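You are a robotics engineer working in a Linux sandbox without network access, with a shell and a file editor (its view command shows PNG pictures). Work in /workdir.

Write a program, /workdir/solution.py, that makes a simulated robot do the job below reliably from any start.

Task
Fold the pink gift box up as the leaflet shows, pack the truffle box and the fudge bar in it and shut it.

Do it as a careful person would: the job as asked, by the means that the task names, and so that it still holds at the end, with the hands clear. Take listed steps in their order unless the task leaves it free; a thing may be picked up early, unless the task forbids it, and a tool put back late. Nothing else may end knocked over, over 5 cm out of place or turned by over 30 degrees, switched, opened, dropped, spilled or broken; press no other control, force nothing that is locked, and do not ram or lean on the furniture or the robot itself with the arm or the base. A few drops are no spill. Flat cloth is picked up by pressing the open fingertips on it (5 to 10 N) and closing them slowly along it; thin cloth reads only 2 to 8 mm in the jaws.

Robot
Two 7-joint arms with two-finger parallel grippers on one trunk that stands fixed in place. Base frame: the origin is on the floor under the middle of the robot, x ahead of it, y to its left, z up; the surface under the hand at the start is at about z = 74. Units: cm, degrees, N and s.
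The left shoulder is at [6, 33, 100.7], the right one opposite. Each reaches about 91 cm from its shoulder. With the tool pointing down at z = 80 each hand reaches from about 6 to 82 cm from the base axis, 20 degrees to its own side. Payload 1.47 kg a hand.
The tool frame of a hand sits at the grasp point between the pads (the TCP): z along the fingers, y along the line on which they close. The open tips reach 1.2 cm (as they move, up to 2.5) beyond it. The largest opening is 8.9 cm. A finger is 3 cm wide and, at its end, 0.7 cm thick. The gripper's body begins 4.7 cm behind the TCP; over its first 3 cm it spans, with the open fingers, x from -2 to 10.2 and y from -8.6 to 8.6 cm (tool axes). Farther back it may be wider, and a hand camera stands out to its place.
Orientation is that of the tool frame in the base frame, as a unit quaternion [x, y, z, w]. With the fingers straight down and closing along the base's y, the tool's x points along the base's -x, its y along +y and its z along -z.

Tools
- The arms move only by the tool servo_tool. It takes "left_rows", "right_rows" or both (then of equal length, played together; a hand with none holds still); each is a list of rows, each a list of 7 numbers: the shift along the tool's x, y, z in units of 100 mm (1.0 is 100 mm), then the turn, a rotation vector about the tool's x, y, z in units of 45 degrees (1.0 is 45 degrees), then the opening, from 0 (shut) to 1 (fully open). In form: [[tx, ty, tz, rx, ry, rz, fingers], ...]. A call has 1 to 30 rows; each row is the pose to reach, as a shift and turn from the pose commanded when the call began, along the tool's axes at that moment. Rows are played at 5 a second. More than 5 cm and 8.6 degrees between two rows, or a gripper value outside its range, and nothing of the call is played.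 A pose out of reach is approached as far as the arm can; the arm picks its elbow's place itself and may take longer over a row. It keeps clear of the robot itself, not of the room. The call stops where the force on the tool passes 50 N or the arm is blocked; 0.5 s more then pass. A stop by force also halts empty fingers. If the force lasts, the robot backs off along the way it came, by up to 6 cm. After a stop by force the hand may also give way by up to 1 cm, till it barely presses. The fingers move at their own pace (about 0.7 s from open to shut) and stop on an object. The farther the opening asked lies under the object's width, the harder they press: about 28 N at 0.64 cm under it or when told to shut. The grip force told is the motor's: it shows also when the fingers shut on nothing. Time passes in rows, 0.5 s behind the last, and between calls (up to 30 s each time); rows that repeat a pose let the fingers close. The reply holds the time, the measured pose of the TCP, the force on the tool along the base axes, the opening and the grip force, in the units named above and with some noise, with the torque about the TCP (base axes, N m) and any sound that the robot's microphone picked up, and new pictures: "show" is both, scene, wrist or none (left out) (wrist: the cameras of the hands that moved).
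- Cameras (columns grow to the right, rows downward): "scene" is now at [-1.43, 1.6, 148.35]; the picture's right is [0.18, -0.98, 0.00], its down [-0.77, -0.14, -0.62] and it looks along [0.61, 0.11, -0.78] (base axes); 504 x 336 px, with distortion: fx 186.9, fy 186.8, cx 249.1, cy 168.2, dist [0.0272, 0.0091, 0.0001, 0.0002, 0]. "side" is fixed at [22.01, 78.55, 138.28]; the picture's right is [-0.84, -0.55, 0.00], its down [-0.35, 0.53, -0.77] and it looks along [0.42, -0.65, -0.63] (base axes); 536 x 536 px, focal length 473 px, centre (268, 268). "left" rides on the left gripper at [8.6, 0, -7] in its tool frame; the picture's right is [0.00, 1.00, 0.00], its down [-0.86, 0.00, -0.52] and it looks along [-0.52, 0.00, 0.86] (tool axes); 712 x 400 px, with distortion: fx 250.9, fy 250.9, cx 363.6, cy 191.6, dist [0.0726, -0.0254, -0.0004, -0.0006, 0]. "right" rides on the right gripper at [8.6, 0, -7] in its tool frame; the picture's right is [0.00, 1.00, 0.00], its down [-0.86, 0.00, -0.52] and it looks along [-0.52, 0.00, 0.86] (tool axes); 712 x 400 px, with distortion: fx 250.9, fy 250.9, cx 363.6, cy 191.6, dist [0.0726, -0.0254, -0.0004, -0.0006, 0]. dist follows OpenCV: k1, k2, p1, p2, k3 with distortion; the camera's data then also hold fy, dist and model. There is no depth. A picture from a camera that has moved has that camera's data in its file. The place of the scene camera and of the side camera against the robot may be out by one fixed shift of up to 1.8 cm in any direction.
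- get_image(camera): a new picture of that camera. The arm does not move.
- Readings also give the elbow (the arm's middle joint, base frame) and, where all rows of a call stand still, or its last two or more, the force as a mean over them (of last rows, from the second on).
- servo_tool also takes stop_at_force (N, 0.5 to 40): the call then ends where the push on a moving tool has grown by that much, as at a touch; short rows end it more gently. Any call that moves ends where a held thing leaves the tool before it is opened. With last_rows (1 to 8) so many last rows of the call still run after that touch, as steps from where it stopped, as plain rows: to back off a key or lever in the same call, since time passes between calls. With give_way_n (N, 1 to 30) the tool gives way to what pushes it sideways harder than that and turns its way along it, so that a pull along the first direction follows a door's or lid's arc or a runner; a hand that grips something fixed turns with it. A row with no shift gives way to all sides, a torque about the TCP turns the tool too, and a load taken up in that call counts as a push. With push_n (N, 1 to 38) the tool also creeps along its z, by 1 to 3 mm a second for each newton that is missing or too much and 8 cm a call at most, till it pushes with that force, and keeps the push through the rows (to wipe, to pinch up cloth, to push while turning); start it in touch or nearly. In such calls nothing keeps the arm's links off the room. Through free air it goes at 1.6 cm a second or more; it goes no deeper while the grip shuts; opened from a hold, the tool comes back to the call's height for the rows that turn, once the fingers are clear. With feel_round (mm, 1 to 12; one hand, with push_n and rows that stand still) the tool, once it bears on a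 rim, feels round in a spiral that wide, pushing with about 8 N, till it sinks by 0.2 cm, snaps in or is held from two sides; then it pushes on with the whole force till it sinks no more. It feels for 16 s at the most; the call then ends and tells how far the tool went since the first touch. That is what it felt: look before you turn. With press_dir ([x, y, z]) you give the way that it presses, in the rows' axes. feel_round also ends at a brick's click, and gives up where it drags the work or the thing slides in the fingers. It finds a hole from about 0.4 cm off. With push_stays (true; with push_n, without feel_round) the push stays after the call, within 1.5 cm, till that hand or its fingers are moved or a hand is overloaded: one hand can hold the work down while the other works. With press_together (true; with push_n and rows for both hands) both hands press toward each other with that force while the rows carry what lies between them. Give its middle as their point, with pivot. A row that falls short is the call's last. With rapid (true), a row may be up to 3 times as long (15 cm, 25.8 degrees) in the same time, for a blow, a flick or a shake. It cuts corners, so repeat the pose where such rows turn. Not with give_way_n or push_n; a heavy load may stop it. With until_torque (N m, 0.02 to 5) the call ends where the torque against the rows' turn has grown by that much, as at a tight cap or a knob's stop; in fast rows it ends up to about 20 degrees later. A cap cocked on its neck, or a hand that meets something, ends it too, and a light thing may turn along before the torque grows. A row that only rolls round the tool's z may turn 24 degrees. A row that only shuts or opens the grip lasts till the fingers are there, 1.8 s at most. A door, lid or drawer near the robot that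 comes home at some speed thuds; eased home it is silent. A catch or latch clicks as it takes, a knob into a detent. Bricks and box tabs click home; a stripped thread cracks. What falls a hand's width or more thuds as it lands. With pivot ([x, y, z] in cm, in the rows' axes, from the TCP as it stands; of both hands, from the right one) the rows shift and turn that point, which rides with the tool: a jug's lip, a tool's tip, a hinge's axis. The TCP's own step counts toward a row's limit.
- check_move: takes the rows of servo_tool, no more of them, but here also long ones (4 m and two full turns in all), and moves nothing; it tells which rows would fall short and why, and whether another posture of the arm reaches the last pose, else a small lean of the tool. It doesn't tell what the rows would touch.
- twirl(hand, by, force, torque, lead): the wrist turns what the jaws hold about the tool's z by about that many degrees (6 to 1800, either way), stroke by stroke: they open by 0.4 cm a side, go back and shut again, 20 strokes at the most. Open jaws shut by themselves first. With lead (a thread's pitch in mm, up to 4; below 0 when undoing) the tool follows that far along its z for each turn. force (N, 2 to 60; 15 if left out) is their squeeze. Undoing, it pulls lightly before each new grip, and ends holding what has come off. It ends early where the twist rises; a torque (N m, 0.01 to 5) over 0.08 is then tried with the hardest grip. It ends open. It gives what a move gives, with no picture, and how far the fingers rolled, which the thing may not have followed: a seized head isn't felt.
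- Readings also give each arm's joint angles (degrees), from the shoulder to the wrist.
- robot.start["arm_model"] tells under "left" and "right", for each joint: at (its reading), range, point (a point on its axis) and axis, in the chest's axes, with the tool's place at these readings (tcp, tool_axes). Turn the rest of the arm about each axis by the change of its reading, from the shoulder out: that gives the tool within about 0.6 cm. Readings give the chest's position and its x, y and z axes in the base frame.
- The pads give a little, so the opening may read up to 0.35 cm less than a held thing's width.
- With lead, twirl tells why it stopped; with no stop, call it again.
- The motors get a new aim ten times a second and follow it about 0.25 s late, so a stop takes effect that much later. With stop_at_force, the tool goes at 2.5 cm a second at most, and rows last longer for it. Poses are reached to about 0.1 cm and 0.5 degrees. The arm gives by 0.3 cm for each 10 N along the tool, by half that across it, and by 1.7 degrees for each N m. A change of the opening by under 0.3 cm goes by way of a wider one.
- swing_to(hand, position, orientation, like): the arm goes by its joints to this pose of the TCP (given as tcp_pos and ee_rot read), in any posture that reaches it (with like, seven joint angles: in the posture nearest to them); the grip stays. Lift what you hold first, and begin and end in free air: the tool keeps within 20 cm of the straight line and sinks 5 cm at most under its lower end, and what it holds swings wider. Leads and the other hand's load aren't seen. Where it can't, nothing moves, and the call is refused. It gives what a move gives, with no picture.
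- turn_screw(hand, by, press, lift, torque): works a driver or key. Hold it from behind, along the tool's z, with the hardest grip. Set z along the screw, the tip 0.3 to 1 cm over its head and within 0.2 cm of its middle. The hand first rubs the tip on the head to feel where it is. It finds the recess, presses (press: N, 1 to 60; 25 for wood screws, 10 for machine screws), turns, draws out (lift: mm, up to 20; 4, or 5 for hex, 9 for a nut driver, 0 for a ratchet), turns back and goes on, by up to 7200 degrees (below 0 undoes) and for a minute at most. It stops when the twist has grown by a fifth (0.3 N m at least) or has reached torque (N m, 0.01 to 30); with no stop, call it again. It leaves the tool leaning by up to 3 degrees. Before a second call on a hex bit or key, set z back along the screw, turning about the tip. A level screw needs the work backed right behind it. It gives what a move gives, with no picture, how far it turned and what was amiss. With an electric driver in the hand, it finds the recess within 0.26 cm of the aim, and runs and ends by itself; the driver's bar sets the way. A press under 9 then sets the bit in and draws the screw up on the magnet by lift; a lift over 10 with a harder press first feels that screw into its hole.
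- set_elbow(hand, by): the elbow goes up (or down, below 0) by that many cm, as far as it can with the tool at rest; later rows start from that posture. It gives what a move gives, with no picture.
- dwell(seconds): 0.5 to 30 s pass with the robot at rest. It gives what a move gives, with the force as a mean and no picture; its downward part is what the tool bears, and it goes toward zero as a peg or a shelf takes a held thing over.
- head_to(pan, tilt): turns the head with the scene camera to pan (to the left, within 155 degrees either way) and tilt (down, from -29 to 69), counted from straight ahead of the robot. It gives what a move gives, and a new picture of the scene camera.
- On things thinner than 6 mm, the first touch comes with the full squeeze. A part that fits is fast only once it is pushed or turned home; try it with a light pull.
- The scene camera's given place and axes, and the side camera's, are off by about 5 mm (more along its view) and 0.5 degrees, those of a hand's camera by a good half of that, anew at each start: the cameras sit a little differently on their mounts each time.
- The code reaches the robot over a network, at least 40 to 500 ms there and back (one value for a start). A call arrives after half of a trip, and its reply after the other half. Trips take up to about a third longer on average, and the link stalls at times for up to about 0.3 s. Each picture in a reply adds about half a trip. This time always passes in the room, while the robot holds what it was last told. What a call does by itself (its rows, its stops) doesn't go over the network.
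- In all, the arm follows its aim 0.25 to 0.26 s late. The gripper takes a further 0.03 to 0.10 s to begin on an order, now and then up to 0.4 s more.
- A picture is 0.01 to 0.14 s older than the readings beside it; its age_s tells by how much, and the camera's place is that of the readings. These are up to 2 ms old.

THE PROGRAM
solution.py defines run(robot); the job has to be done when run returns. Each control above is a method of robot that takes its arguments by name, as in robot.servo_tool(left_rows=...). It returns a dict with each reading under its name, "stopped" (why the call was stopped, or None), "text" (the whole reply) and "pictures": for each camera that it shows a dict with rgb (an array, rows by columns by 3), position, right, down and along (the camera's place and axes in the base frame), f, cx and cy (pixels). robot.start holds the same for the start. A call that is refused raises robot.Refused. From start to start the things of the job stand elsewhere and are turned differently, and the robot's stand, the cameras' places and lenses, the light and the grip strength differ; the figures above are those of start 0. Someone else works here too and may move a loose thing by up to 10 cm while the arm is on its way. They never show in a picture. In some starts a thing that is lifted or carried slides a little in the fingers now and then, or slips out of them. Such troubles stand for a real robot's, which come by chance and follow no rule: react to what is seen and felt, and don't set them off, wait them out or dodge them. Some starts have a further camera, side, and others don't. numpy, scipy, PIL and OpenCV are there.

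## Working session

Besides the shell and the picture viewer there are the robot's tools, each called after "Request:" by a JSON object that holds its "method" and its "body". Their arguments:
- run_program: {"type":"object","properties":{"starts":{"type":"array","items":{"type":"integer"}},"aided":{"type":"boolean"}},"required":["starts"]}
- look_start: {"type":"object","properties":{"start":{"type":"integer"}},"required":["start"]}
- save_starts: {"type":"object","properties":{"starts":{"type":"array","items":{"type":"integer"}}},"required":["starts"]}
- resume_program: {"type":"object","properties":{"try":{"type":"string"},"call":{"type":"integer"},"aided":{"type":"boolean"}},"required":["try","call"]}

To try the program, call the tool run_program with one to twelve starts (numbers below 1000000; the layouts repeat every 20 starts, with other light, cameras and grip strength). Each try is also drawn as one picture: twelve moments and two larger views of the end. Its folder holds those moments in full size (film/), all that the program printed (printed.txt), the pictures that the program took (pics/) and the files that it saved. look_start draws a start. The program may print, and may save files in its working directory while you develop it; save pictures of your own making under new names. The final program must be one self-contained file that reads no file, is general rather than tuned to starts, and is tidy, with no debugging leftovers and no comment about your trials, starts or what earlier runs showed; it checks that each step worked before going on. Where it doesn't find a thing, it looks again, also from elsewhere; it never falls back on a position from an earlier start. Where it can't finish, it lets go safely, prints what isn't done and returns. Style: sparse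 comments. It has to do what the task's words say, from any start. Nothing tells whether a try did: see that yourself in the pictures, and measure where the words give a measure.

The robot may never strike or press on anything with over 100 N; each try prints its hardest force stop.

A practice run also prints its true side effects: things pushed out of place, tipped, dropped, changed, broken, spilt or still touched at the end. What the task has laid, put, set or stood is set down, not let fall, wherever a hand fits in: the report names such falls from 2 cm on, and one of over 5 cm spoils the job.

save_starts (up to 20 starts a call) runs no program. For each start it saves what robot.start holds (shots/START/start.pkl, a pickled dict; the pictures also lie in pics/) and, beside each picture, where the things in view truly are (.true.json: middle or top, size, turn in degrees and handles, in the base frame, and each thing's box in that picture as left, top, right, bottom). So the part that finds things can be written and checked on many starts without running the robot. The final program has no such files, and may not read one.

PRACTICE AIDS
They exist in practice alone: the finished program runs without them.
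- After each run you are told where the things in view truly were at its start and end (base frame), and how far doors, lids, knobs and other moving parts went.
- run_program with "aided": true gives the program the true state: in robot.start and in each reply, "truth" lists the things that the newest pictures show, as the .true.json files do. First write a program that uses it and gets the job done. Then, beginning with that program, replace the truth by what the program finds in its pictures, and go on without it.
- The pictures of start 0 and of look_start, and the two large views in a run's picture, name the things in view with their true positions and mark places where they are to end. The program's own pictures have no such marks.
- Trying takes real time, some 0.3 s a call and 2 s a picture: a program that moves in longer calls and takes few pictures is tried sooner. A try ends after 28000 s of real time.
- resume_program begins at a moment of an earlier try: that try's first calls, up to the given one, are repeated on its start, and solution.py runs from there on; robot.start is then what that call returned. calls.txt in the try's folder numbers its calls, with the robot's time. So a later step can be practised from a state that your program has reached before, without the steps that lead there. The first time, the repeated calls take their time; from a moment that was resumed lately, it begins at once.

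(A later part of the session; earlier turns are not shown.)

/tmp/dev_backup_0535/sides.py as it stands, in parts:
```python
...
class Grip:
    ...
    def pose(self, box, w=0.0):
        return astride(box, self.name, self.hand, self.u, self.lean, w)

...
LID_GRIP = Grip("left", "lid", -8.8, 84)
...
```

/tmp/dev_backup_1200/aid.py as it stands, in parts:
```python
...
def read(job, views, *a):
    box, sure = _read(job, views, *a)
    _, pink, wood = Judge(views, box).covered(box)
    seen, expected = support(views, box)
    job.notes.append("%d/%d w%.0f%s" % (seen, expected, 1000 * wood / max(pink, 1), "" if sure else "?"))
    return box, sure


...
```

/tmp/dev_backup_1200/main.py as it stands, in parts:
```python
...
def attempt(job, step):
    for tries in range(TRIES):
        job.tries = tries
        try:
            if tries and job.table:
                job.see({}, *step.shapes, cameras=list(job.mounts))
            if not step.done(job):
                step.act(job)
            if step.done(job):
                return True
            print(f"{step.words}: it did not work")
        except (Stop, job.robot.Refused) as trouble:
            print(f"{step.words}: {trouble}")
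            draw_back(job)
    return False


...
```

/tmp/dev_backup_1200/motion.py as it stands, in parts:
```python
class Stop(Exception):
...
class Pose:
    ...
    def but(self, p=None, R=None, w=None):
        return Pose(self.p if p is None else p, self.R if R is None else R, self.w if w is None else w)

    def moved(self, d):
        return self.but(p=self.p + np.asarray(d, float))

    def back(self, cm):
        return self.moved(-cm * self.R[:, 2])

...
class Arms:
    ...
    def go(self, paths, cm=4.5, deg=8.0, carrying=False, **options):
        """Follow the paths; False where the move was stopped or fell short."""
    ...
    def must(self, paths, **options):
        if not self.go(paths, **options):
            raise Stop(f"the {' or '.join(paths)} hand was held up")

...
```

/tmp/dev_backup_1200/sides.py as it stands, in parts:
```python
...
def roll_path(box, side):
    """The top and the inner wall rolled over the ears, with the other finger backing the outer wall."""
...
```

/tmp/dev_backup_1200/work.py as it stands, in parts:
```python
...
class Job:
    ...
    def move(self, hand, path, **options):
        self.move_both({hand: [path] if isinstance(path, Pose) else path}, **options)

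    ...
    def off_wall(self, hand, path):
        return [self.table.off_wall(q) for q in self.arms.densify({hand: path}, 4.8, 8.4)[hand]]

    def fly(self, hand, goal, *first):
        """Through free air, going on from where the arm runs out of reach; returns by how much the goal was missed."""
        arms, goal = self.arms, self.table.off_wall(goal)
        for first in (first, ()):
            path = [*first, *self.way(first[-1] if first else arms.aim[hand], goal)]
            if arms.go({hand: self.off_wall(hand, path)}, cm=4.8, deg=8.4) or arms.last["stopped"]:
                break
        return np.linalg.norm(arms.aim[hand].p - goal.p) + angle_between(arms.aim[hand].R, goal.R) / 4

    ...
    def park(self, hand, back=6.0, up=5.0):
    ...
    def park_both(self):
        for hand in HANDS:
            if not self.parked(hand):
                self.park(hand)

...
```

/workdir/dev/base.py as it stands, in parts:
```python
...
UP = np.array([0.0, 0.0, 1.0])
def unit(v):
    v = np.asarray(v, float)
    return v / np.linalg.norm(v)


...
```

```bash
cd /workdir/dev; cat table.py sides.py
```

```text
CARD_TONE = (0.34, 0.0)
GRID = np.stack(np.meshgrid(np.arange(0.0, 120), np.arange(-70.0, 110), indexing="ij"), -1)


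def disc(size):
    return cv2.getStructuringElement(cv2.MORPH_ELLIPSE, (size, size))


def find_box(views, like):
    """The box, wherever the most pink lies on the table."""
    cells = flat(GRID, like.o[2])
    pink = np.sum([sample(view.evidence, view.project(cells)) for view in views], 0)
    x, y = GRID[np.unravel_index(cv2.GaussianBlur(np.maximum(pink, 0), (0, 0), 10).argmax(), pink.shape)]
    rough = search(views, Box(x, y, like.o[2], 0, like.angles), 18, 180, 3)
    return fit(views, search(views, rough, 4, 12, 1), {})


def colour_cast(views, blank):
    """How far the card's colour in these pictures is from its own."""
    tones = np.concatenate([sample(np.dstack([v.red, v.blue, v.pink]), v.project(blank.at(FACE_POINT))) for v in views])
    tones = tones[tones[:, 2] > 0.6, :2]
    return np.median(tones, 0) - CARD_TONE if len(tones) > 30 else np.zeros(2)


def calibrate(job, views):
    """Find the blank, and take each camera's colour cast from it."""
    job.box = find_box(views, job.box)
    for name in job.mounts:
        own = [view for view in views if view.name == name]
        job.casts[name] = job.casts[name] + colour_cast(own, job.box)
        for view in own:
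            view.set_cast(job.casts[name])


def distances(free):
    free = np.uint8(free)
    return cv2.distanceTransform(free, cv2.DIST_L2, 5) - cv2.distanceTransform(1 - free, cv2.DIST_L2, 5)


def rising(lack):
    return np.maximum(0, lack) * (1 + lack / 2)


def outline(box):
    R, t = placed(box)
    return box.local(np.einsum("nij,nj->ni", R[EDGE_PANEL], EDGE_POINT) + t[EDGE_PANEL])[::4]


class Stage:
    """What some of the work asks of the box's place: poses of the hands, points that must be on the table, points in the room to keep off."""

    def __init__(self, liked, turns, shape, poses, footing, shunned=()):
        self.liked, self.turns, self.poses, self.footing, self.shunned = liked, turns, poses, flat(footing), shunned
        self.rim = outline(shape)


class Table:
    """The near edge, the left end at the wall, and how far each place is from anything that is not bare wood."""

    def __init__(self, views, blank, chains):
        self.z, self.chains = blank.o[2], chains
        cells = flat(GRID, self.z)
        steep = [np.linalg.norm(cells - view.pos, axis=-1) < 2.2 * (view.pos[2] - self.z) for view in views]
        bare = np.max([sample(view.wood, view.project(cells)) * near for view, near in zip(views, steep)], 0) > 0.5
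        under = cv2.dilate(np.uint8(label_at(blank.local(cells)[..., :2]) >= 0), disc(3))
        bare = cv2.morphologyEx(np.uint8(bare) | under, cv2.MORPH_CLOSE, disc(3))
        parts = cv2.connectedComponents(cv2.morphologyEx(bare, cv2.MORPH_OPEN, disc(9)))[1]
        self.free = parts == np.bincount(parts[under > 0]).argmax()
        self.edge = float(np.median(self.free.argmax(0)[self.free.any(0)])) + 1
        self.wall = GRID[0, -1, 1] - np.percentile(self.free[self.free.any(1), ::-1].argmax(1), 25)
        outline = cv2.convexHull(cv2.findNonZero(np.uint8(self.free)))
        self.top = cv2.fillPoly(np.zeros(self.free.shape, np.float32), [outline], 1) * (GRID[..., 0] < self.edge + 52)
        # Only the leaflet, at the back of the table, stands higher than the sweets on their slab.
        self.low, self.high = (distances(self.free | (GRID[..., 0] < self.edge + depth)) for depth in (3, 48))

    def holds(self, points):
        return sample(self.top, (points[..., :2] - GRID[0, 0])[..., ::-1])

    def room(self, points):
        cells = (points[..., :2] - GRID[0, 0])[..., ::-1]
        return np.where(points[..., 2] < self.z + 6, sample(self.low, cells, -9.0), sample(self.high, cells, -9.0)).min(-1)

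    def overreach(self, points, along):
        """By how much the wrist is too near the wall, with the tool at these points."""
        return np.maximum(0, (points - WRIST * along)[..., 1] + 9 - self.wall)

    def off_wall(self, pose):
        """The pose with the hand tipped up as far as it takes to keep the wrist well off the wall."""
        while pose.R[1, 2] < -0.3 and self.overreach(pose.p + [0, 1, 0], pose.R[:, 2]) > 0:
            pose = pose.but(R=rot([1, 0, 0], 2) @ pose.R)
        return pose

    def strain(self, hand, points, along):
        return self.chains[hand].strain(points, along) + rising(self.overreach(points, along))

    def cost(self, stage, spots, yaw):
        def at(points):
            return spots[:, None] + np.asarray(points) @ rot(UP, yaw).T

        rim = at(stage.rim)
        lack = 2 * np.maximum(0, 2.5 - self.room(rim)) + sum(rising(10 - np.linalg.norm(rim - p, axis=-1).min(1)) for p in stage.shunned)
        lack += 4 * np.maximum(0, self.edge + 2 - at(stage.footing)[..., 0].min(1))
        for hand, q in stage.poses:
            z = q.R[:, 2]
            fingers = at([q.p + 2 * z + s * (q.w / 2 + 1) * q.R[:, 1] for s in (-1, 1)])
            lack += rising(3.5 - self.room(fingers)) + np.maximum(0, 9 - self.room(at([q.p - 12 * z, q.p - 25 * z]))) / 2
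            lack += self.strain(hand, at([q.p])[:, 0], rot(UP, yaw) @ z)
        return lack + 0.05 * np.linalg.norm(spots[:, :2] - stage.liked[:2], axis=1) + 0.04 * abs(wrapped(yaw - stage.liked[2]))

    def best_place(self, stage, box):
        """The best place for the work, and how much worse the box stands now."""
        spots = flat(list(product(np.arange(34.0, 72), np.arange(0.0, 48))), self.z)
        costs = np.array([self.cost(stage, spots, yaw) for yaw in stage.turns])
        i, j = np.unravel_index(costs.argmin(), costs.shape)
        askew = max(0, min(abs(wrapped(box.yaw - yaw)) for yaw in stage.turns) - 7)
        return Box(*spots[j], stage.turns[i], box.angles), self.cost(stage, box.o[None], box.yaw)[0] + askew - costs.min()


def ear_path(box, side, end):
    s, back = SIGN[side], end == "back"
    crease = box.crease(f"{side} {end} ear", (s * EAR_U, HALF_V + 4.2 if back else -HALF_V - 3.7))
    path = []
    for a in steps(-24 if back else -80, 140 if back else 168, 12):
        swing = np.radians(np.interp(a, [40, 130], [0, 40]) if back else 0)
        lean, roll = (42, np.interp(a, [20, 70], [-28 * s, 0])) if back else (np.interp(a, [-50, 20], [0, 22]), 0)
        path.append(pushing(crease, a, 4.4, leaning([s * np.cos(swing), -np.sin(swing)], lean, roll)))
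    return path


def rolled(box, side, outer, inner):
    """The side wall with its outer part at one angle and its inner part pointing at another."""
    top = min((inner - outer) / 2, 90)
    return box.folded(**{side + " outer": outer, side + " top": top, side + " inner": inner - outer - top})


def one_finger(point, normal, R, w, finger):
    """Pose in which one finger of the open hand touches a plane at a point, pressing along its normal."""
    outline = (PAD_HALF, 0, 0), (PAD_HALF, PAD_THICK, 0), (1.1, 1.35, -1.0)
    corners = np.array([(-x, finger * (w / 2 + y), z) for x, y, z in outline]) @ R.T
    lead = corners @ normal
    weight = np.exp((lead - lead.max()) / 0.15)
    contact = weight @ corners / weight.sum()
    return finger_at(np.asarray(point, float) - contact - normal * (lead.max() - contact @ normal), R, w)


def nutcracker(point, normal, R, back, back_normal, most):
    """One finger presses at a point while the other reaches to the plane behind it."""
    finger = 1 if R[:, 1] @ back_normal > 0 else -1
    w = most
    for _ in range(2):
        pose = one_finger(point, normal, R, w, finger)
        tip = pose.p + R @ [0, -finger * w / 2, reach(w)]
        w = float(np.clip(w + (tip - back) @ back_normal / max(finger * R[:, 1] @ back_normal, 0.2), 0, most))
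    return one_finger(point, normal, R, w, finger)


def bend(box, side):
    return max(0.0, box[side + " top"] + box[side + " inner"])


def rise(box, side, u=SIDE_END):
    """The angle at which a point of the side flap stands, seen from the flap's foot."""
    R, t = box.placing(side + " inner")
    p = R @ flat([SIGN[side] * u, 0]) + t
    return np.degrees(np.arctan2(p[2] - CARD / 2, SIGN[side] * p[0] - HALF_U))


def flap_shapes(side):
    return [{side + " outer": outer, side + " top": 0.45 * bent, side + " inner": 0.55 * bent}
            for outer, bent in product(steps(0, 90, 7.5), (0, 15, 30, 45, 60, 80, 100, 120))]


def lift_path(box, side, top=98):
    """From below a side flap that stands off the table, up to upright."""
    crease, length, aside = box.crease(side + " outer"), SIDE_END - HALF_U, np.array([SIGN[side], 0, 0])
    path = [ramp(crease, a, length, 35, d, gap=0) for a, d in ((14, -1.5), (14, 1.4), (22, 1.7), (30, 2), (38, 2.2), (46, 2.3))]
    path += [pushing(crease, a, 10.6, leaning(crease.out, 35)) for a in steps(55, top + rise(box, side, 21.4) - box[side + " outer"])]
    return [path[0].moved(aside + UP)] + path


def roll_path(box, side):
    """The top and the inner wall rolled over the ears, with the other finger backing the outer wall."""
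    s, wall = SIGN[side], box.crease(side + " outer")
    # Leaning far toward its own shoulder, the left hand would have a straight wrist.
    lean, v = (21, -2.4) if side == "left" else (35, -1.6)

    def turned(deg):
        return rot([0, s, 0], np.interp(deg, [180, 215], [20, 0])) @ leaning([0, -1], lean)

    def contact(deg):
        hinge = rolled(box, side, 92, deg).crease(side + " inner", (s * 17.8, v)).o
        r, normal = np.interp(deg, [110, 140, 215, 240, 270], [3.7, 4.3, 4.6, 4.5, 3.5]), wall.along(deg + 90)
        return hinge + r * wall.along(deg) - normal * CARD / 2, normal

    first = 105 + min(bend(box, side), 40)
    point, normal = contact(first)
    a, b = Pose(point, leaning(wall.out, 35), 0), Pose(point, turned(first), 0)
    turning, rolling = [touching(point, normal, a.towards(b, k).R) for k in np.linspace(0, 1, 9)], []
    for deg in np.r_[np.linspace(first, 180, 8)[1:], steps(180, 270, 7)[1:]]:
        back = wall.at(90, 3) + np.interp(deg, [140, 190], [1.5, -0.15]) * wall.out
        rolling.append(nutcracker(*contact(deg), turned(deg), back, -wall.out, np.interp(deg, [first, max(150, first + 20)], [0, 7])))
    return turning, rolling


def side_scoop(side, tries=0):
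    crease, length = BLANK.crease(side + " outer"), TAB_END - HALF_U
    path = scoop(crease, length, 97, 1.3, 0.45 + 0.1 * tries, 0.2, 6.0)
    return path, path[-2:-6:-1] + [ramp(crease, a, length, 35, depth, gap=6.0) for a, depth in ((55, 1.5), (42, 1.5), (36, 1), (36, -2))]


def side_stage():
    shape = BLANK.folded(front=88, back=62)
    poses = [("left", LID_GRIP.pose(shape).back(7.5))]
    for side in HANDS:
        poses += [(side, q) for q in (side_scoop(side)[0][0], ear_path(shape, side, "back")[0], roll_path(shape, side)[1][-1])]
    return Stage((53, 16, -90), (-90,), shape, poses, [(0, -HALF_V - 1)])


def fold_ears(job):
    bring(job, side_stage())
    for side in ("right", "left"):
        ends = [end for end in ("back", "front") if job.box[f"{side} {end} ear"] < 60]
        if not ends:
            continue
        grip = FRONT_GRIP[OTHER[side]]
        grip.take(job, front=88)
        for end in ends:
            path = ear_path(job.box, side, end)
            back = path[-2:-9 if end == "back" else -10:-1]
            job.prepare(side, path + back)
            job.hover(side, path[0], 8, 2)
            job.move(side, path + path[-1:] * 3, cm=2.5)
            job.move(side, back, cm=3)
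            job.park(side, 7, 3)
            job.see({f"{side} {end} ear": 72 if end == "back" else 87}, cameras=[side])
        grip.leave(job)


def raise_sides(job):
    bring(job, side_stage(), 4)
    for side in HANDS:
        if job.box[side + " outer"] > 30:
            continue
        grip, (path, back) = FRONT_GRIP[OTHER[side]], side_scoop(side, job.tries)
        if rise(job.box, side) > 14:
            path = lift_path(job.box, side)
            back = path[:0:-1]
        grip.take(job, front=80)
        job.hover(side, path[0], 0, 6)
        job.see()
        job.move(side, [path[0].moved(UP)])
        job.move(side, path + path[-1:] * 3)
        job.move(side, back, cm=3)
        job.park(side, 3, 3)
        job.see({side + " outer": 45}, flap_shapes(side), cameras=[side])
        grip.set(job, front=91)
        grip.leave(job)
        job.box = job.box.folded(front=84)


def latched(side):
    return {side + " outer": 90, side + " top": 80, side + " inner": 99, side + " front ear": 90, side + " back ear": 90}


def roll_over(job, side, rolling):
    for part in (rolling[:9], rolling[9:15], rolling[15:-3]):
        if not job.arms.go({side: [job.box.pose(q) for q in part + part[-1:] * 2]}, cm=2.5):
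            nearest = np.argmin([np.linalg.norm(q.p - job.here(side).p) for q in part])
            job.move(side, part[nearest:] + part[-1:] * 2, cm=1.5, deg=4)
        if np.linalg.norm(job.arms.force(side)) > 28:
            raise Stop(f"the {side} inner wall jammed")


def latch(job, side, pose, before):
    """Squeeze the double wall flat and stroke it downward until its tabs click into their slots."""
    arms = job.arms
    for k in range(20):
        gap, q = max(arms.width(side) - (0.05 if k % 3 else 0.3), 1.0) if k else 2.2, pose.moved(-0.2 * min(k, 2) * UP)
        job.move(side, [q.but(w=gap)] * 3 + [q.but(w=0)] * 3)
        if arms.width(side) > 1.15:
            continue
        rest, level = arms.aim[side].but(w=0.45), arms.pose(side).p[2]
        loaded = rest.moved(-job.give(side) @ (17 * UP))
        arms.must({side: [rest] * 3})
        for stroke in (0.9, 1.3, 1.7, 2.1):
            arms.must({side: [loaded.moved(-stroke * UP)] * 3}, cm=0.5)
            if arms.clicks >= before + 2 or level - arms.pose(side).p[2] > 1.1 or arms.force(side)[2] > 30:
                break
        arms.must({side: [arms.aim[side].but(w=1.4)] * 3})
        if arms.clicks > before:
            break


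def roll_side(job, side):
    first = OTHER[side] + " inner" not in job.settled
    grip = LID_GRIP if first else FRONT_GRIP[OTHER[side]]
    if bend(job.box, side) > 45:
        raise Stop(f"the {side} wall has sprung out and curled")
    grip.take(job, **({"back": 68} if first else {"front": 84}))
    path = lift_path(job.box, side)
    whole = path + sum(roll_path(job.box, side), [])
    job.prepare(side, whole + [whole[-1].moved(-2 * UP), whole[-1].back(4)])
    job.hover(side, path[0], 0, 6)
    job.move(side, path + path[-1:] * 2, cm=2.5)
    if first:
        grip.set(job, back=91, lid=job.box["lid"] + 2)
    turning, rolling = roll_path(job.box, side)
    job.move(side, turning + turning[-1:] * 2, cm=2.5)
    job.box = job.box.folded(**{side + " top": job.box[side + " top"] + 6, side + " inner": job.box[side + " inner"] + 5,
                                side + " front ear": 90, side + " back ear": 90})
    job.see({side + " outer": 90})
    if job.box[side + " outer"] < 75:
        raise Stop(f"the {side} wall did not come up")
    clicks, home = job.arms.clicks, rolling[-1].moved(-0.7 * UP)
    try:
        roll_over(job, side, rolling)
        latch(job, side, home, clicks)
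    finally:
        if job.arms.clicks > clicks:
            job.settled.update(latched(side))
            job.box = job.box.folded(**latched(side))
    job.move(side, [home.but(w=3.5)] * 2 + [home.but(w=3.5).back(4)])
    job.park(side, 5, 2)
    grip.leave(job)
    job.box = job.box.folded(lid=0, back=84)
```

```bash
cd /workdir/dev; cat pack.py; cat t39.py; cat dry.py | head -80
```

```text
SWEETS = {"truffle box": (15, 48, 0.2), "fudge bar": (66, 105, 0.27)}
SLAB, IN_BOX_V = 1.2, 0.55
TRAY = BLANK.folded(front=90, back=89, **latched("left"), **latched("right"))
TRAY_FOOTING = [(u, -HALF_V - 1) for u in (-HALF_U, HALF_U)]
OVER_SWEETS = Pose([52, -34, TABLE_HEIGHT + 27], leaning([0, -1], 38), MAX_OPEN)


def wrapper(job, view, name):
    """How much each pixel has the hue of this sweet's wrapper, which glare and shade leave as it is."""
    low, high, least = SWEETS[name]
    hue = np.degrees(np.arctan2(-view.blue, view.red))
    hands = view.cover(hand_shapes(job.arms.pose(view.name)))
    return np.float32(between(hue, low, high, 6) * between(np.hypot(view.red, view.blue), least, 9, 0.1) * ~hands)


def square(reach_cm, step):
    line = np.arange(-round(reach_cm / step), round(reach_cm / step) + 1) * step
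    return flat(np.stack(np.meshgrid(line, line, indexing="ij"), -1), 0)


def stamp(yaw, step):
    out = (np.abs(square(7.5, step) @ rot(UP, yaw))[..., :2] - SWEET[:2] / 2).max(-1)
    inside, ring = between(out, -9, 0, step), between(out, 0, 1.2, step)
    return np.float32(inside / inside.sum() - ring / ring.sum())


def find_sweet(job, hand, name, near, reach_cm):
    """The middle of its underside and its turn, sought at the height of near; None where it is not seen."""
    view, yaw = job.view(hand), 0.0
    evidence = wrapper(job, view, name)
    for reach_cm, step, turns in ((reach_cm, 0.5, np.arange(0, 180, 7.5)), (1.5, 0.1, np.arange(-9, 9.1, 1.5))):
        cells = near + square(reach_cm + 7.5, step) + SWEET[2] * UP
        image = np.float32(sample(evidence, view.project(cells)) * job.table.holds(cells))
        scores = np.array([cv2.matchTemplate(image, stamp(yaw + turn, step), cv2.TM_CCORR) for turn in turns])
        best = np.unravel_index(scores.argmax(), scores.shape)
        if step < 0.5:
            best = [np.average(index, weights=np.exp((scores - scores.max()) / 0.01)) for index in np.indices(scores.shape)]
        near, yaw = near + flat(np.array(best[1:]) * step - reach_cm, 0), yaw + np.interp(best[0], range(len(turns)), turns)
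    return (near, yaw) if scores.max() > 0.3 else None


def overhang(job, name, foot):
    """How far a held sweet sticks out beyond where it should. Only its far end is clear of the fingers' reflection."""
    view, along = job.view("right"), np.arange(-40, 41) / 10
    cells = np.stack(np.broadcast_arrays(np.linspace(-1.5, 1.5, 9), SWEET[0] / 2 + along[:, None], SWEET[2]), -1)
    profile = sample(wrapper(job, view, name), view.project(foot + cells @ job.box.R.T)).mean(1)
    drop = np.correlate(profile, np.sign(np.arange(10, -11, -1)) / 10, "valid")
    return along[10 + drop.argmax()] if drop.max() > 0.3 else 0.0


def look_for(job, name):
    z = job.table.z
    looks = [("right", OVER_SWEETS), ("right", job.box.pose(Pose([12, -7, 22], leaning([0.6, -1], 28), MAX_OPEN))),
             ("right", Pose([44, -20, z + 28], leaning([-1, -0.5], 30), MAX_OPEN)), ("left", job.lookout("left"))]
    for hand, pose in looks:
        job.arms.travel(hand, pose)
        found = find_sweet(job, hand, name, pose.p * [1, 1, 0] + (z + SLAB / 2) * UP, 45)
        if found:
            return found
    raise Stop(f"the {name} is not to be seen")


def heading(v):
    return np.degrees(np.arctan2(v[1], v[0]))


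def on_sweet(foot, yaw, skew=0, w=0.0):
    """Fingers astride a sweet whose underside has its middle at foot, leaning along it. Askew and leaning more, they reach farther."""
    toward, (ahead, lean) = rot(UP, yaw + skew)[:, 0], (0, 44) if skew else (0.7, 28)
    return finger_at(foot + ahead * toward + 0.25 * UP, leaning(toward, lean), SWEET[1], x=-PAD_HALF).but(w=w)


def in_box(u, height=0.0):
    return on_sweet(np.array([u, IN_BOX_V, CARD + height]), -90)


def turn_round(shoulder, a, b):
    """From one pose to another of the same lean, turning the way the wrist allows."""
    start, end = (heading(q.p - shoulder) + wrapped(heading(q.R[:, 0]) - heading(q.p - shoulder)) for q in (a, b))
    return [a.but(p=a.p + s * (b.p - a.p), R=rot(UP, s * (end - start)) @ a.R) for s in np.linspace(0, 1, 7)]


def way_in(job, foot, yaw, u):
    """From a sweet's place, low as long as may be, over the side wall to its place in the box."""
    box, (aside, behind, _) = job.box, job.box.local(foot)
    goal, height = box.pose(in_box(u)), 3.7 if aside > 25 or behind > 12 else 8.5
    lifted = on_sweet(np.array([*foot[:2], box.o[2] + CARD + height]), yaw)
    stations = [(27, height)] * bool(behind > 5) + [(22, height), (18, 8.5)] * bool(aside > 16)
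    way = [box.pose(in_box(at, z).moved([0, -4, 0])) for at, z in stations] + [box.pose(in_box(u, 8.5).moved([0, -2, 0]))]
    return turn_round(job.arms.chain["right"].shoulder, lifted, way[0]) + way + [goal]


def choose_grip(job, foot, yaw):
    """The end of the sweet that the hand leans to, and how far askew it has to come."""
    best, near_lid = (np.inf,), np.linalg.norm(foot - job.box.at([0, HALF_V, 0])) < 25
    for end, skew in product((yaw, yaw + 180), (0, 25, -25)):
        postures = [job.arms.chain["right"].posture(on_sweet(foot + height * UP, end, skew)) for height in (0, 10)]
        cost = sum(10 * miss + odd + 5 * max(0, 0.75 - q[3]) for q, miss, odd in postures)
        best = min(best, (cost + 4 * bool(skew) + 3 * near_lid * np.sin(np.radians(end - job.box.yaw)), end, skew))
    return best[1:]


def make_room(job, pose, later):
    """Bring the box out of the way of the arm at this pose, and within its reach for the later ones."""
    liked, wrist = job.table.best_place(lid_stage(), job.box)[0], pose.back(WRIST).p
    arm = np.r_[np.linspace(pose.p, wrist, 4), np.linspace(wrist, job.arms.chain["right"].shoulder, 7)[1:4]]
    bring(job, Stage((*liked.o[:2], liked.yaw), (-70, -75, -80, -90), TRAY, [("right", q) for q in later], TRAY_FOOTING, arm))
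    job.arms.travel("right", OVER_SWEETS)


def touch_down(job, pose):
    """Down to the pose or to what is in the way; returns the pose just short of that."""
    job.arms.go({"right": pose}, cm=0.25, stop_at_force=3, carrying=True)
    return pose.but(p=[*pose.p[:2], job.arms.pose("right").p[2] + 0.1])


def take_sweet(job, name, foot, yaw, skew, later):
    """Shut the right hand on the sweet; returns the sweet's place and turn as last seen."""
    arms, w = job.arms, 8.0 if skew else 6.6

    def above(*heights):
        return [on_sweet(foot + height * UP, yaw, skew, w) for height in heights]

    first, = above(12)
    if arms.awkward("right", first) or angle_between(arms.aim["right"].R, first.R) > 100:
        arms.swing("right", first if job.box.local(foot)[0] > 25 else first.but(p=arms.aim["right"].p))
    arms.prepare("right", above(12, 0) + later)
    for height in (12, 6, 6, 6):
        arms.must({"right": above(height, height)})
        found = find_sweet(job, "right", name, foot, 13)
        if not found:
            raise Stop(f"the {name} is gone")
        shift, foot, yaw = np.linalg.norm(found[0] - foot), found[0], yaw + wrapped(2 * (found[1] - yaw)) / 2
        if shift < 1.0 and height < 12:
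            break
    foot[2] = job.table.z
    arms.must({"right": above(3.5, 3.2)})
    q = touch_down(job, *above(-0.2))
    q = q.moved((-q.R[2, 2] * (reach(SWEET[1]) - reach(w)) - 0.1) * UP)
    foot[2] += q.p[2] - above(0)[0].p[2]
    if foot[2] > job.table.z + SLAB + 0.9:
        raise Stop(f"a finger came down on something by the {name}")
    arms.must({"right": [q] + [q.but(w=0)] * 4})
    if not -0.5 < arms.width("right") - SWEET[1] < (2.2 if skew else 0.5):
        raise Stop(f"the {name} was not caught")
    return foot, yaw


def let_go(job, pose):
    q = touch_down(job, pose.moved(-0.5 * UP)).but(w=max(job.arms.width("right"), SWEET[1]) + 0.9)
    job.arms.must({"right": [q, q, q.moved(8 * UP)] + [q.but(w=7.5).moved(12 * UP)] * 2}, cm=2.5)


def turn_sweet(job, name, foot, yaw, skew):
    """A sweet that lies far off and crosswise is turned on the spot to point at the shoulder."""
    make_room(job, on_sweet(foot, yaw, skew), [])
    foot, yaw = take_sweet(job, name, foot, yaw, skew, [])
    q, turn = job.arms.aim["right"], wrapped(heading(job.arms.chain["right"].shoulder - foot) - yaw - skew)
    path = [Pose(foot + R @ (q.p - foot) + 0.4 * UP, R @ q.R, 0) for R in map(partial(rot, UP), steps(0, turn))]
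    job.arms.must({"right": path + path[-1:]})
    let_go(job, path[-1].moved(-0.4 * UP))


def put_in(job, name, foot, yaw, u):
    arms = job.arms
    if np.abs(job.box.local(foot)[:2] / [HALF_U, HALF_V]).max() > 1.2:
        make_room(job, on_sweet(foot, yaw), [in_box(u), in_box(u, 8.5)])
    foot, yaw = take_sweet(job, name, foot, yaw, 0, way_in(job, foot, yaw, u))
    box, taken, (*way, goal) = job.box, arms.aim["right"], way_in(job, foot, yaw, u)
    try:
        arms.must({"right": way + way[-1:]}, cm=3, carrying=True)
        if abs(arms.width("right") - SWEET[1]) > 0.5:
            raise Stop(f"the {name} slipped out")
        slid = overhang(job, name, box.at([u, IN_BOX_V - 2, CARD + 8.5]))
        goal = goal.moved(np.clip(np.clip(slid, -0.3, 0.3) - slid, -1.2, 2.5) * box.R[:, 1])
        if not arms.go({"right": [goal.moved(8 * UP), goal.moved(1.2 * UP)]}, cm=1.0, stop_at_force=6, carrying=True):
            raise Stop(f"the {name} did not go in")
    except Stop:
        if arms.width("right") > 2:
            arms.go({"right": way[::-1] + [taken.moved(UP)]}, cm=3)
            let_go(job, taken)
        raise
    let_go(job, goal)


def lies_inside(box, foot, yaw):
    corners = box.local(foot + np.array(list(product((-0.5, 0.5), (-0.5, 0.5), (0,)))) * SWEET @ rot(UP, yaw).T)
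    return np.abs(corners[:, 0]).max() < 9.2 and -5.6 < corners[:, 1].min() and corners[:, 1].max() < 6.9


def pack(job, name):
    job.see()
    found = look_for(job, name)
    if not lies_inside(job.box, *found):
        other, (yaw, skew) = next(iter(job.packed.values()), 3.1), choose_grip(job, *found)
        if skew:
            turn_sweet(job, name, found[0], yaw, skew)
            found = look_for(job, name)
            yaw = choose_grip(job, *found)[0]
        put_in(job, name, found[0], yaw, np.clip(other - 6.2 * np.sign(other), -5.5, 5.5))
        job.see(cameras=["right"])
        found = find_sweet(job, "right", name, job.box.at([0, 0, CARD]), 12)
    if found and lies_inside(job.box, *found):
        job.packed[name] = job.box.local(found[0])[0]
    job.park_both()
import pickle,sys,numpy as np,os,glob
G={}; exec(open('/workdir/solution.py').read(),G); globals().update(G); del print
seen={}
for f in sorted(glob.glob('/workdir/runs/06[2-9]*/states.pkl'))[::-1]:
    n=int(f.split('start')[1].split('/')[0])%20
    seen.setdefault(n,f)
for n in sorted(seen):
    s=pickle.load(open(seen[n],'rb'))[0]
    t=Table.__new__(Table); vars(t).update(s['table'],chains={h:Chain(s['model'],h) for h in HANDS})
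    o=[]
    for extra in ([],[9],[9,9],[12,12]):
        st=side_stage(); end=roll_path(BLANK.folded(front=88,back=62),'left')[1][-1]
        st.poses=st.poses+[('left',end.back(k)) for k in extra]
        g=t.best_place(st,Box(50,20,t.z,-90))[0]
        o.append('(%.0f,%.0f) %.1f/%.1f'%(*g.o[:2],t.cost(st,g.o[None],-90)[0],t.cost(side_stage(),g.o[None],-90)[0]))
    print(n,' | '.join(o))
"""kinematic dry run of the whole program; python3 dry.py [starts] [-v]"""
from tools import *
import traceback, time
from clear import load, hand_parts, clearance
from mimic import follow
from scipy.spatial import cKDTree
ns=load('base.py','kin.py','motion.py','geom.py','eyes.py','table.py','work.py','grips.py','walls.py','sides.py','pack.py','lid.py','main.py'); globals().update(ns)
np.set_printoptions(precision=1,suppress=True,linewidth=200)
PLUMB=("call","play","go","must","move","move_both","view","<listcomp>","<module>","run","attempt","servo_tool","swing_to","note","where","check","dry","travel","swing","holding_down","__enter__","__exit__","_run","main")
def where(): return '<'.join(x.name for x in traceback.extract_stack()[::-1] if x.name not in PLUMB+('fly',))[:44]
HP={}; PREP=Arms.prepare
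def hand_pts(pose):
    k=round(pose.w)
    if k not in HP: HP[k]=np.concatenate(list(hand_parts(min(k,8.9)).values()))[::3]
    return pose.p+HP[k]@pose.R.T
class Fake:
    class Refused(Exception): pass
    def __init__(s,n):
        s.start=start(n); s.T=truth(n); s.ch={h:Chain(s.start,h) for h in HANDS}; s.t=0; s.n=0; s.out=[]; s.log=[]
        s.q={h:np.radians(s.start[h+'_joint angles']) for h in HANDS}
        s.aim={h:Pose(*s.ch[h].forward(s.q[h])[:2],8.9) for h in HANDS}; s.holds={h:0.3 for h in HANDS}
        s.start={**s.start,**s.reply()}
    def reply(s,text='',stopped=None):
        r=dict(text=text,stopped=stopped,t=s.t)
        for h in HANDS:
            p,R,_,_=s.ch[h].forward(s.q[h])
            r.update({h+'_tcp_pos':p,h+'_ee_rot':Rot.from_matrix(R).as_quat(),h+'_gripper_width':max(s.aim[h].w,s.holds[h]),h+'_wrist_force':[0,0,0],h+'_joint angles':np.degrees(s.q[h])})
        return r
    def note(s,text): s.out.append('%d %s: %s'%(s.n,where(),text))
    def links(s,h,q):
        p,R,_,P=s.ch[h].forward(q); w=p-24.7*R[:,2]
        return np.concatenate([np.linspace(P[3],w,7),np.linspace(w,p-17*R[:,2],3)]),Pose(p,R,s.aim[h].w)
    def check(s,Q,free=False):
        n=max(len(v) for v in Q.values()); near=(99,); low={}; job=s.job
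        for i in list(range(0,n,2))+[n-1]:
            L={h:s.links(h,Q[h][min(i,len(Q[h])-1)] if h in Q else s.q[h]) for h in HANDS}
            H={h:hand_pts(L[h][1]) for h in HANDS}
            d=[np.linalg.norm(L['left'][0][:,None]-L['right'][0],axis=-1).min()-12]
            if np.linalg.norm(L['left'][1].p-L['right'][1].p)<45: d+=[cKDTree(H['left']).query(H['right'])[0].min()]
            d+=[np.linalg.norm(L[h][0][:,None]-H[OTHER[h]][::4],axis=-1).min()-6 for h in HANDS]
            near=min(near,(min(d),int(np.argmin(d))))
            for h in Q:
                A=L[h][0]; body=np.maximum(np.abs(A[6:]-[6,0,100.7])-[0,33,0],0)
                low[h,'body']=min(low.get((h,'body'),99),np.linalg.norm(body,axis=1).min()-18)
                P=s.ch[h].forward(Q[h][min(i,len(Q[h])-1)])[3]; low[h,'WALL']=min(low.get((h,'WALL'),99),s.wall-6.5-max(P[3:5,1].max(),A[6,1]-0.8))
                if job.table is not None:
                    rim=job.box.at(outline(job.box)); low[h,'arm/box']=min(low.get((h,'arm/box'),99),np.linalg.norm(A[:,None]-rim,axis=-1).min()-5.5)
                    if where().startswith(('take_sweet','turn_sweet','put_in')): low[h,'hand/lid']=min(low.get((h,'hand/lid'),99),np.linalg.norm(H[h][::3,None]-rim[rim[:,2]>82],axis=-1).min())
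                for name,t in s.T.items():
                    if name.startswith('pink') or 'size' not in t: continue
                    if name in SWEETS and (re.search('sweet|put_in|let_go|pack',where()) or name in job.packed): continue
                    loc=(H[h]-t['centre'])@rot(UP,t.get('yaw',0))
                    low[h,name]=min(low.get((h,name),99),np.linalg.norm(np.maximum(np.abs(loc)-np.array(t['size'])/2,0),axis=1).min()+(1.5 if re.search('sweet|put_in|let_go|pack',where()) else 0))
                if free and job.box is not None and np.linalg.norm(L[h][1].p-job.box.at(MIDDLE))<45 and (free==2 or i>=n//3):
                    q=L[h][1]; c=clearance(ns,job.box,Pose(job.box.local(q.p),job.box.R.T@q.R,q.w)); k=min(c,key=c.get)
                    if c[k]<(2.5 if free==2 else 0.7): low[h,'/'.join(k)]=min(low.get((h,'/'.join(k)),99),c[k]-(1 if free==2 else 0))
        if near[0]<1.2: s.note('ARMS %.1f (%d)'%near)
        bad=['%s:%s %.1f'%(k[0][0],k[1],v) for k,v in low.items() if v<1.5]
        if bad: s.note('NEAR '+', '.join(bad[:3]))
    def servo_tool(s,**k):
        s.n+=1; Q={}; text=''; w=where(); free=w.startswith(('park','hover','look_for','survey','take_sweet','make_room','fly'))
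        for h in HANDS:
            rows=k.get(h+'_rows')
            if not rows: continue
            assert len(rows)<=30
            a=s.aim[h]; P=[Pose(a.p+a.R@np.array(r[:3])*10,a.R@Rot.from_rotvec(np.radians(45)*np.array(r[3:6])).as_matrix(),r[6]*8.9) for r in rows]
            Q[h],M=follow(s.ch[h],s.q[h],P,sub=2); D=np.degrees(np.vstack([s.q[h],Q[h]])); step=np.abs(np.diff(D,axis=0)); o=[]
            if M.max()>0.4: o.append('miss %.1f/%.1f'%(M.max(),M[-1]))
            if step.max()>(50 if free else 25): o.append('step j%d %d'%(step.max(0).argmax()+1,step.max()))
            lim=np.minimum(np.degrees(s.ch[h].hi)-D[1:],D[1:]-np.degrees(s.ch[h].lo)).min(0)
            if lim.min()<(1 if free else 5): o.append('limit j%d'%(lim.argmin()+1))
            sig=min(np.linalg.svd(s.ch[h].forward(q)[2]*np.array([1,1,1,20,20,20])[:,None],compute_uv=False)[-1] for q in Q[h][::-2])
            if not free and sig<1.5: o.append('sig %.1f'%sig)
            if o: s.note(h[0]+' '+' '.join(o)+' '+str(np.round(D[-1]).astype(int).tolist()))
            s.log.append((s.n,w,h,D))
            s.aim[h]=P[-1]
            if M[-1]>1.0: text+=h+' hand out of reach'; s.aim[h]=Pose(*s.ch[h].forward(Q[h][-1])[:2],P[-1].w)
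        s.check(Q,free and not w.startswith('take_sweet')); s.t+=0.2*len(next(iter(Q.values())))+0.8
        for h in Q: s.q[h]=Q[h][-1]
        return s.reply(text)
```

```bash
cd /workdir/dev; OMP_NUM_THREADS=1 python3 t39.py; ls /workdir/runs | tail -12; cat /workdir/runs/071_start128/printed.txt; grep -n -i "stop\|force" /workdir/runs/071_start128/calls.txt | head -20; sed -n 1,8p /workdir/runs/071_start128/calls.txt; cat ls4; cat lf; cat x2.py | head -70
```

```text
0 (48,17) 0.3/0.3 | (48,17) 0.3/0.3 | (48,17) 0.3/0.3 | (48,17) 0.3/0.3
1 (50,14) 0.2/0.2 | (50,14) 0.2/0.2 | (50,14) 0.2/0.2 | (50,14) 0.2/0.2
2 (48,18) 0.3/0.3 | (48,18) 0.3/0.3 | (48,18) 0.3/0.3 | (48,18) 0.3/0.3
3 (50,14) 0.2/0.2 | (50,14) 0.2/0.2 | (50,14) 0.2/0.2 | (50,14) 0.2/0.2
4 (50,14) 0.2/0.2 | (50,14) 0.2/0.2 | (50,14) 0.2/0.2 | (50,14) 0.2/0.2
5 (48,24) 2.1/2.1 | (48,24) 2.1/2.1 | (48,24) 2.1/2.1 | (48,24) 2.1/2.1
6 (50,14) 0.2/0.2 | (50,14) 0.2/0.2 | (50,14) 0.2/0.2 | (50,14) 0.2/0.2
7 (47,18) 0.3/0.3 | (47,18) 0.3/0.3 | (47,18) 0.3/0.3 | (48,19) 0.4/0.4
8 (46,20) 0.4/0.4 | (47,20) 0.4/0.4 | (47,20) 0.4/0.4 | (48,20) 0.5/0.5
9 (43,32) 4.5/4.5 | (43,32) 5.6/4.5 | (43,32) 6.7/4.5 | (43,32) 7.7/4.5
10 (48,19) 0.4/0.4 | (48,19) 0.4/0.4 | (48,19) 0.4/0.4 | (48,19) 0.4/0.4
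11 (47,18) 0.3/0.3 | (47,18) 0.3/0.3 | (47,18) 0.3/0.3 | (48,19) 0.4/0.4
12 (50,14) 0.2/0.2 | (50,14) 0.2/0.2 | (50,14) 0.2/0.2 | (50,14) 0.2/0.2
13 (43,26) 1.0/1.0 | (44,26) 2.8/1.4 | (44,26) 4.2/1.4 | (44,26) 5.3/1.4
14 (44,24) 0.7/0.7 | (46,24) 1.5/1.0 | (47,25) 1.8/1.8 | (48,25) 2.5/2.5
15 (50,14) 0.2/0.2 | (50,14) 0.2/0.2 | (50,14) 0.2/0.2 | (50,14) 0.2/0.2
16 (50,14) 0.2/0.2 | (50,14) 0.2/0.2 | (50,14) 0.2/0.2 | (50,14) 0.2/0.2
17 (45,23) 0.6/0.6 | (47,24) 1.4/1.4 | (47,24) 1.4/1.4 | (48,24) 2.0/2.0
18 (49,16) 0.2/0.2 | (49,16) 0.2/0.2 | (49,16) 0.2/0.2 | (49,16) 0.2/0.2
19 (50,14) 0.2/0.2 | (50,14) 0.2/0.2 | (50,14) 0.2/0.2 | (50,14) 0.2/0.2
071_start121
071_start122
071_start123
071_start124
071_start125
071_start127
071_start128
071_start130
071_start135
071_start139
072_start128
073_start128
rolling the left wall in: the left hand was held up
packing the truffle box: the right hand was held up
packing the truffle box: the right hand was held up
packing the truffle box: the right hand was held up
packing the truffle box: the right hand could not be drawn back
Not done: packing the truffle box, packing the fudge bar, shutting the lid
1 2.9 s swing_to
2 4.0 s servo_tool
3 5.3 s swing_to
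4 6.3 s servo_tool
5 6.5 s get_image
6 6.7 s get_image
7 10.2 s servo_tool
8 10.3 s get_image
#!/bin/bash
for d in $(ls /workdir/runs | grep "^$1"); do ./lf $d | grep -E "^==|>>|latch|overh|stopped|refused|thud|DONE|FAIL|#9" | grep -v "held thing left"; done
#!/bin/bash
# compact log of given run folders
for d in "$@"; do echo "== $d"; sed -E 's/ e\[[^]]*\] a[0-9.]+//g' /workdir/runs/$d/log.txt | cut -c1-${W:-150} | grep -v "^   swing" | grep -v "^  approach .*[0-9] *| err" | sed -E 's/ real=.*\}//'; done


FIELDS = ("mounts", "casts", "settled", "packed", "back_creased")
STATES = []


def keep(job, k):
    s = {f: pickle.loads(pickle.dumps(getattr(job, f))) for f in FIELDS}
    s.update(step=k, call=job.robot.calls, t=job.arms.last["t"], tcp=job.arms.last["right_tcp_pos"], clicks=job.arms.clicks,
             box=(*job.box.o, job.box.yaw, dict(job.box.angles)), aim={h: (q.p, q.R, q.w) for h, q in job.arms.aim.items()},
             table={a: b for a, b in vars(job.table).items() if a != "chains"} if not STATES else STATES[0]["table"],
             model={a: job.robot.start[a] for a in ("arm_model", "chest position", "chest axes")})
    STATES.append(s)
    pickle.dump(STATES, open("states.pkl", "wb"))


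def restore(robot):
    near = []
    for f in sorted(glob.glob("/workdir/runs/*/states.pkl"))[::-1]:
        near += [(abs(s["t"] - robot.start["t"]) + np.linalg.norm(np.subtract(s["tcp"], robot.start["right_tcp_pos"])), s) for s in pickle.load(open(f, "rb"))]
        if near and min(n[0] for n in near) < 0.05:
            break
    err, s = min(near, key=lambda n: n[0])
    spy = Spy(robot, s["call"])
    spy.start = {**spy.start, **s["model"]}
    job = Job(spy)
    for f in FIELDS:
        setattr(job, f, s.get(f, False))
    job.box, job.arms.clicks, job.arms.aim = Box(*s["box"]), s["clicks"], {h: Pose(*q) for h, q in s["aim"].items()}
    job.table = Table.__new__(Table)
    vars(job.table).update(s["table"], chains=job.arms.chain)
    log("resumed at", s["call"], "step", s["step"], "mismatch %.2f" % err)
    return job, s["step"]


def print(*a):
    log("  >>", *a)


_find = find_sweet


def find_sweet(job, hand, name, near, reach_cm):
    found, T = _find(job, hand, name, near, reach_cm), job.robot.T
    if found and name in T:
        e = (found[0] + 0.9 * UP - T[name]["centre"]) @ rot(UP, T[name]["yaw"])
        log("  %s [%d] at" % (name, job.robot.calls), np.round(job.box.local(found[0]), 1), "err", np.round(e, 1), "%.0f tilt %s" % (wrapped(2 * (found[1] - T[name]["yaw"])) / 2, T[name].get("tilt")))
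    else:
        log("  %s [%d]" % (name, job.robot.calls), found, T.get(name, {}).get("centre"))
    return found


def marked(f):
    def g(job, *a, **k):
        if job.table:
            keep(job, job.step)
        log(" -", f.__name__, "@%d" % job.robot.calls, "(%.0f,%.0f,%.0f)" % (*job.box.o[:2], job.box.yaw))
        return f(job, *a, **k)
    return g


bend_tuck, shut_lid = marked(bend_tuck), marked(shut_lid)


_latch = latch


def latch(job, side, *a):
    n = job.robot.calls
    _latch(job, side, *a)
```

```bash
cd /workdir/dev; cp -r /workdir/dev /tmp/dev_backup_1315; python3 - <<'E'
import re
def sub(f,a,b):
    s=open(f).read(); assert s.count(a)==1,(f,a,s.count(a)); open(f,'w').write(s.replace(a,b))
sub('sides.py','''    poses = [("left", LID_GRIP.pose(shape).back(7.5))]
''','''    poses = [("left", LID_GRIP.pose(shape).back(7.5)), ("left", roll_path(shape, "left")[1][-1].back(9))]
''')
sub('sides.py','''    job.move(side, [home.but(w=3.5)] * 2 + [home.but(w=3.5).back(4)])
    job.park(side, 5, 2)
''','''    job.move(side, [home.but(w=3.5)] * 2 + [home.but(w=3.5).moved([0, 1.8, 7])])
    job.park(side, 0, 2)
''')
sub('work.py','''        for first in (first, ()):
            path = [*first, *self.way(first[-1] if first else arms.aim[hand], goal)]
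            if arms.go({hand: self.off_wall(hand, path)}, cm=4.8, deg=8.4) or arms.last["stopped"]:
                break
''','''        for k in range(2 + bool(first)):
            path = [*first, *self.way(first[-1] if first else arms.aim[hand], goal)]
            if arms.go({hand: self.off_wall(hand, path)}, cm=4.8, deg=8.4) or arms.last["stopped"]:
                break
            first = self.climb(hand, first[-1].p[2]) if first and k == 0 else []
''')
sub('work.py','''    def fly(self, hand, goal, *first):
''','''    def climb(self, hand, height):
        """An arm that is folded up tight can only rise while it reaches out."""
        q, shoulder = self.arms.aim[hand], self.arms.chain[hand].shoulder
        out = (q.p - shoulder) * [1, 1, 0]
        return [q.moved((height - q.p[2]) * (UP + 0.3 * unit(out)))] * bool(height > q.p[2] and np.linalg.norm(out) < 50)

    def fly(self, hand, goal, *first):
''')
sub('main.py','''            if tries and job.table:
''','''            if tries and job.table:
                job.park_both()
''')
sub('pack.py','''        arms.must({"right": way + way[-1:]}, cm=3, carrying=True)
''','''        if not arms.go({"right": way + way[-1:]}, cm=3, carrying=True):
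            way = way[:np.argmin([np.linalg.norm(q.p - arms.aim["right"].p) for q in way])]
            raise Stop(f"the {name} could not be carried to the box")
''')
E
./mk; (OMP_NUM_THREADS=1 python3 dry.py 8 14 > /tmp/d1.txt 2>&1 &) ; OMP_NUM_THREADS=1 python3 dry.py 9 3 > /tmp/d2.txt 2>&1; sleep 5; cut -c1-170 /tmp/d1.txt /tmp/d2.txt; cat aid.py | head -70
```

```text
== 9 edge 33 wall 84 t=643 calls 230 0(57,33,-53) 1(51,22,-13) 2(56,15,0) 3(43,32,-90) 7(53,18,-80)
   52 raise_back: r step j7 26 [49, 31, 17, 115, 112, -2, -125]
   56 raise_back: r sig 1.0 [41, 29, 26, 118, 101, -5, -115]
   83 fold_ears: l limit j7 [-28, 8, 2, 144, 72, 43, -138]
   108 raise_sides: NEAR r:marble slab 1.0
   109 raise_sides: NEAR r:marble slab 0.9
   124 roll_side: r sig 1.3 [120, 53, -64, 112, 58, 17, 35]
   144 latch<roll_side: l sig 1.5 [-36, 1, 32, 158, 78, 1, -82]
== 3 edge 33 wall 78 t=629 calls 226 0(55,8,-75) 1(56,14,0) 3(50,14,-90) 9(51,13,-75)


import pickle, os, time, glob, traceback
PLUMBING = ("call", "play", "go", "must", "move", "move_both", "view", "<listcomp>", "<module>", "run", "attempt", "_run_code", "_run_module_as_main", "g")
TRUE = {"front": "front wall", "back": "back wall", "lid": "lid", "tuck": "tuck flap"}
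for _s in HANDS:
    TRUE.update({_s + " outer": _s + " outer wall", _s + " top": _s + " wall top", _s + " inner": _s + " inner wall",
                 _s + " front ear": _s + " front ear", _s + " back ear": _s + " back ear", _s + " wing": _s + " lid wing"})
SHORT = {k: "".join(w[0] for w in k.split()).capitalize() if " " in k else k for k in TRUE}
np.set_printoptions(precision=2, suppress=True, linewidth=200)


def log(*a):
    with open("log.txt", "a") as f:
        f.write(" ".join(map(str, a)) + "\n")


def things(r):
    t = r.get("truth") or []
    if isinstance(t, dict):
        t = t["things"]
    return {x["name"]: x for x in t}


def true_box(T, old):
    n = "pink gift box"
    angles = {k: T[n + " " + v]["now"] for k, v in TRUE.items() if n + " " + v in T}
    model = Box(0, 0, 0, 0, {**old.angles, **angles})
    P, Q = [], []
    if n in T:
        P.append((0, 0)), Q.append(T[n]["centre"][:2])
    for k in ("front", "back", "lid", "tuck", "left outer", "right outer", "left top", "right top", "left inner", "right inner"):
        chain, seen = k, True
        while chain != "base":
            seen, chain = seen and n + " " + TRUE[chain] in T, PANELS[chain][0]
        if seen:
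            P.append(model.crease(k).o[:2]), Q.append(T[n + " " + TRUE[k]]["pivot"][:2])
    if len(P) < 3:
        return Box(*old.o, old.yaw, angles) if n not in T else Box(*T[n]["centre"][:2], 74.0, T[n]["yaw"], angles)
    P, Q = np.array(P, float), np.array(Q, float)
    a, b = P - P.mean(0), Q - Q.mean(0)
    yaw = np.degrees(np.arctan2((a[:, 0] * b[:, 1] - a[:, 1] * b[:, 0]).sum(), (a * b).sum()))
    o = Q.mean(0) - rot(UP, yaw)[:2, :2] @ P.mean(0)
    return Box(o[0], o[1], 74.0, yaw, angles)


class Spy:
    """Counts calls and keeps the truth of the pictures."""

    def __init__(self, robot, calls=0):
        self._robot, self.calls, self.T, self.t = robot, calls, things(robot.start), robot.start["t"]
        self.start, self.Refused, self.real, self.widths = robot.start, robot.Refused, {}, {h: [] for h in HANDS}
        if "arm_model" not in self.start:
            self.start = {**self.start, "arm_model": pickle.load(open("/workdir/shots/7/start.pkl", "rb"))["arm_model"]}

    def __getattr__(self, name):
        def call(**k):
            self.calls += 1
            t0 = time.time()
            try:
                r = getattr(self._robot, name)(**k)
            except self.Refused as e:
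                log("   refused", name, str(e)[:200])
                raise
            self.t = r.get("t", self.t)
            self.real[name[:3]] = self.real.get(name[:3], 0) + time.time() - t0
            with open("trace.txt", "a") as f:
                f.write("%d %.1f %s %s %s\n" % (self.calls, self.t, name[:5], sys._getframe(1).f_code.co_name + "<" + "<".join(x.name for x in traceback.extract_stack()[::-1] if x.name not in PLUMBING)[:40],
                        [(h[0], len(k.get(h + "_rows", ())), round(r.get(h + "_gripper_width", 0), 2), r.get(h + "_mean force", r.get(h + "_wrist_force")),
                          *([" ".join("%.0f" % a for a in r[h + "_joint angles"])] if h + "_rows" in k or k.get("hand") == h else [])) for h in HANDS]))
```

```bash
sleep 20; cut -c1-170 /tmp/d1.txt
```

```text
== 8 edge 24 wall 80 t=652 calls 237 0(44,17,-127) 1(48,8,0) 3(48,19,-90) 9(51,13,-75)
   32 scoop_front<raise_front: NEAR r:marble slab 0.8
   33 scoop_front<raise_front: NEAR r:marble slab 0.8
   52 hover<break_back<raise_back: NEAR r:body 0.3
   53 raise_back: NEAR r:body -1.3
   57 raise_back: NEAR r:body -1.1
   59 park<park_both<raise_back: NEAR r:body -1.6
   111 raise_sides: NEAR r:marble slab 0.6
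   112 raise_sides: NEAR r:marble slab 0.6
== 14 edge 27 wall 86 t=662 calls 240 0(46,27,-115) 1(51,14,-0) 3(46,24,-90) 7(51,13,-75)
   61 park<park_both<raise_back: NEAR r:body 1.4
   113 raise_sides: NEAR r:marble slab 0.7
   114 raise_sides: NEAR r:marble slab 0.6
   129 roll_side: r sig 1.2 [78, 32, -18, 98, 141, -24, -76]
   189 touch_down<take_sweet<put_in<put_in<pack: r step j3 31 sig 1.4 [37, 12, -32, 141, -123, -2, 133]
   191 put_in<put_in<pack: r step j7 38 sig 1.2 [50, 22, -4, 115, -35, 22, 61]
```

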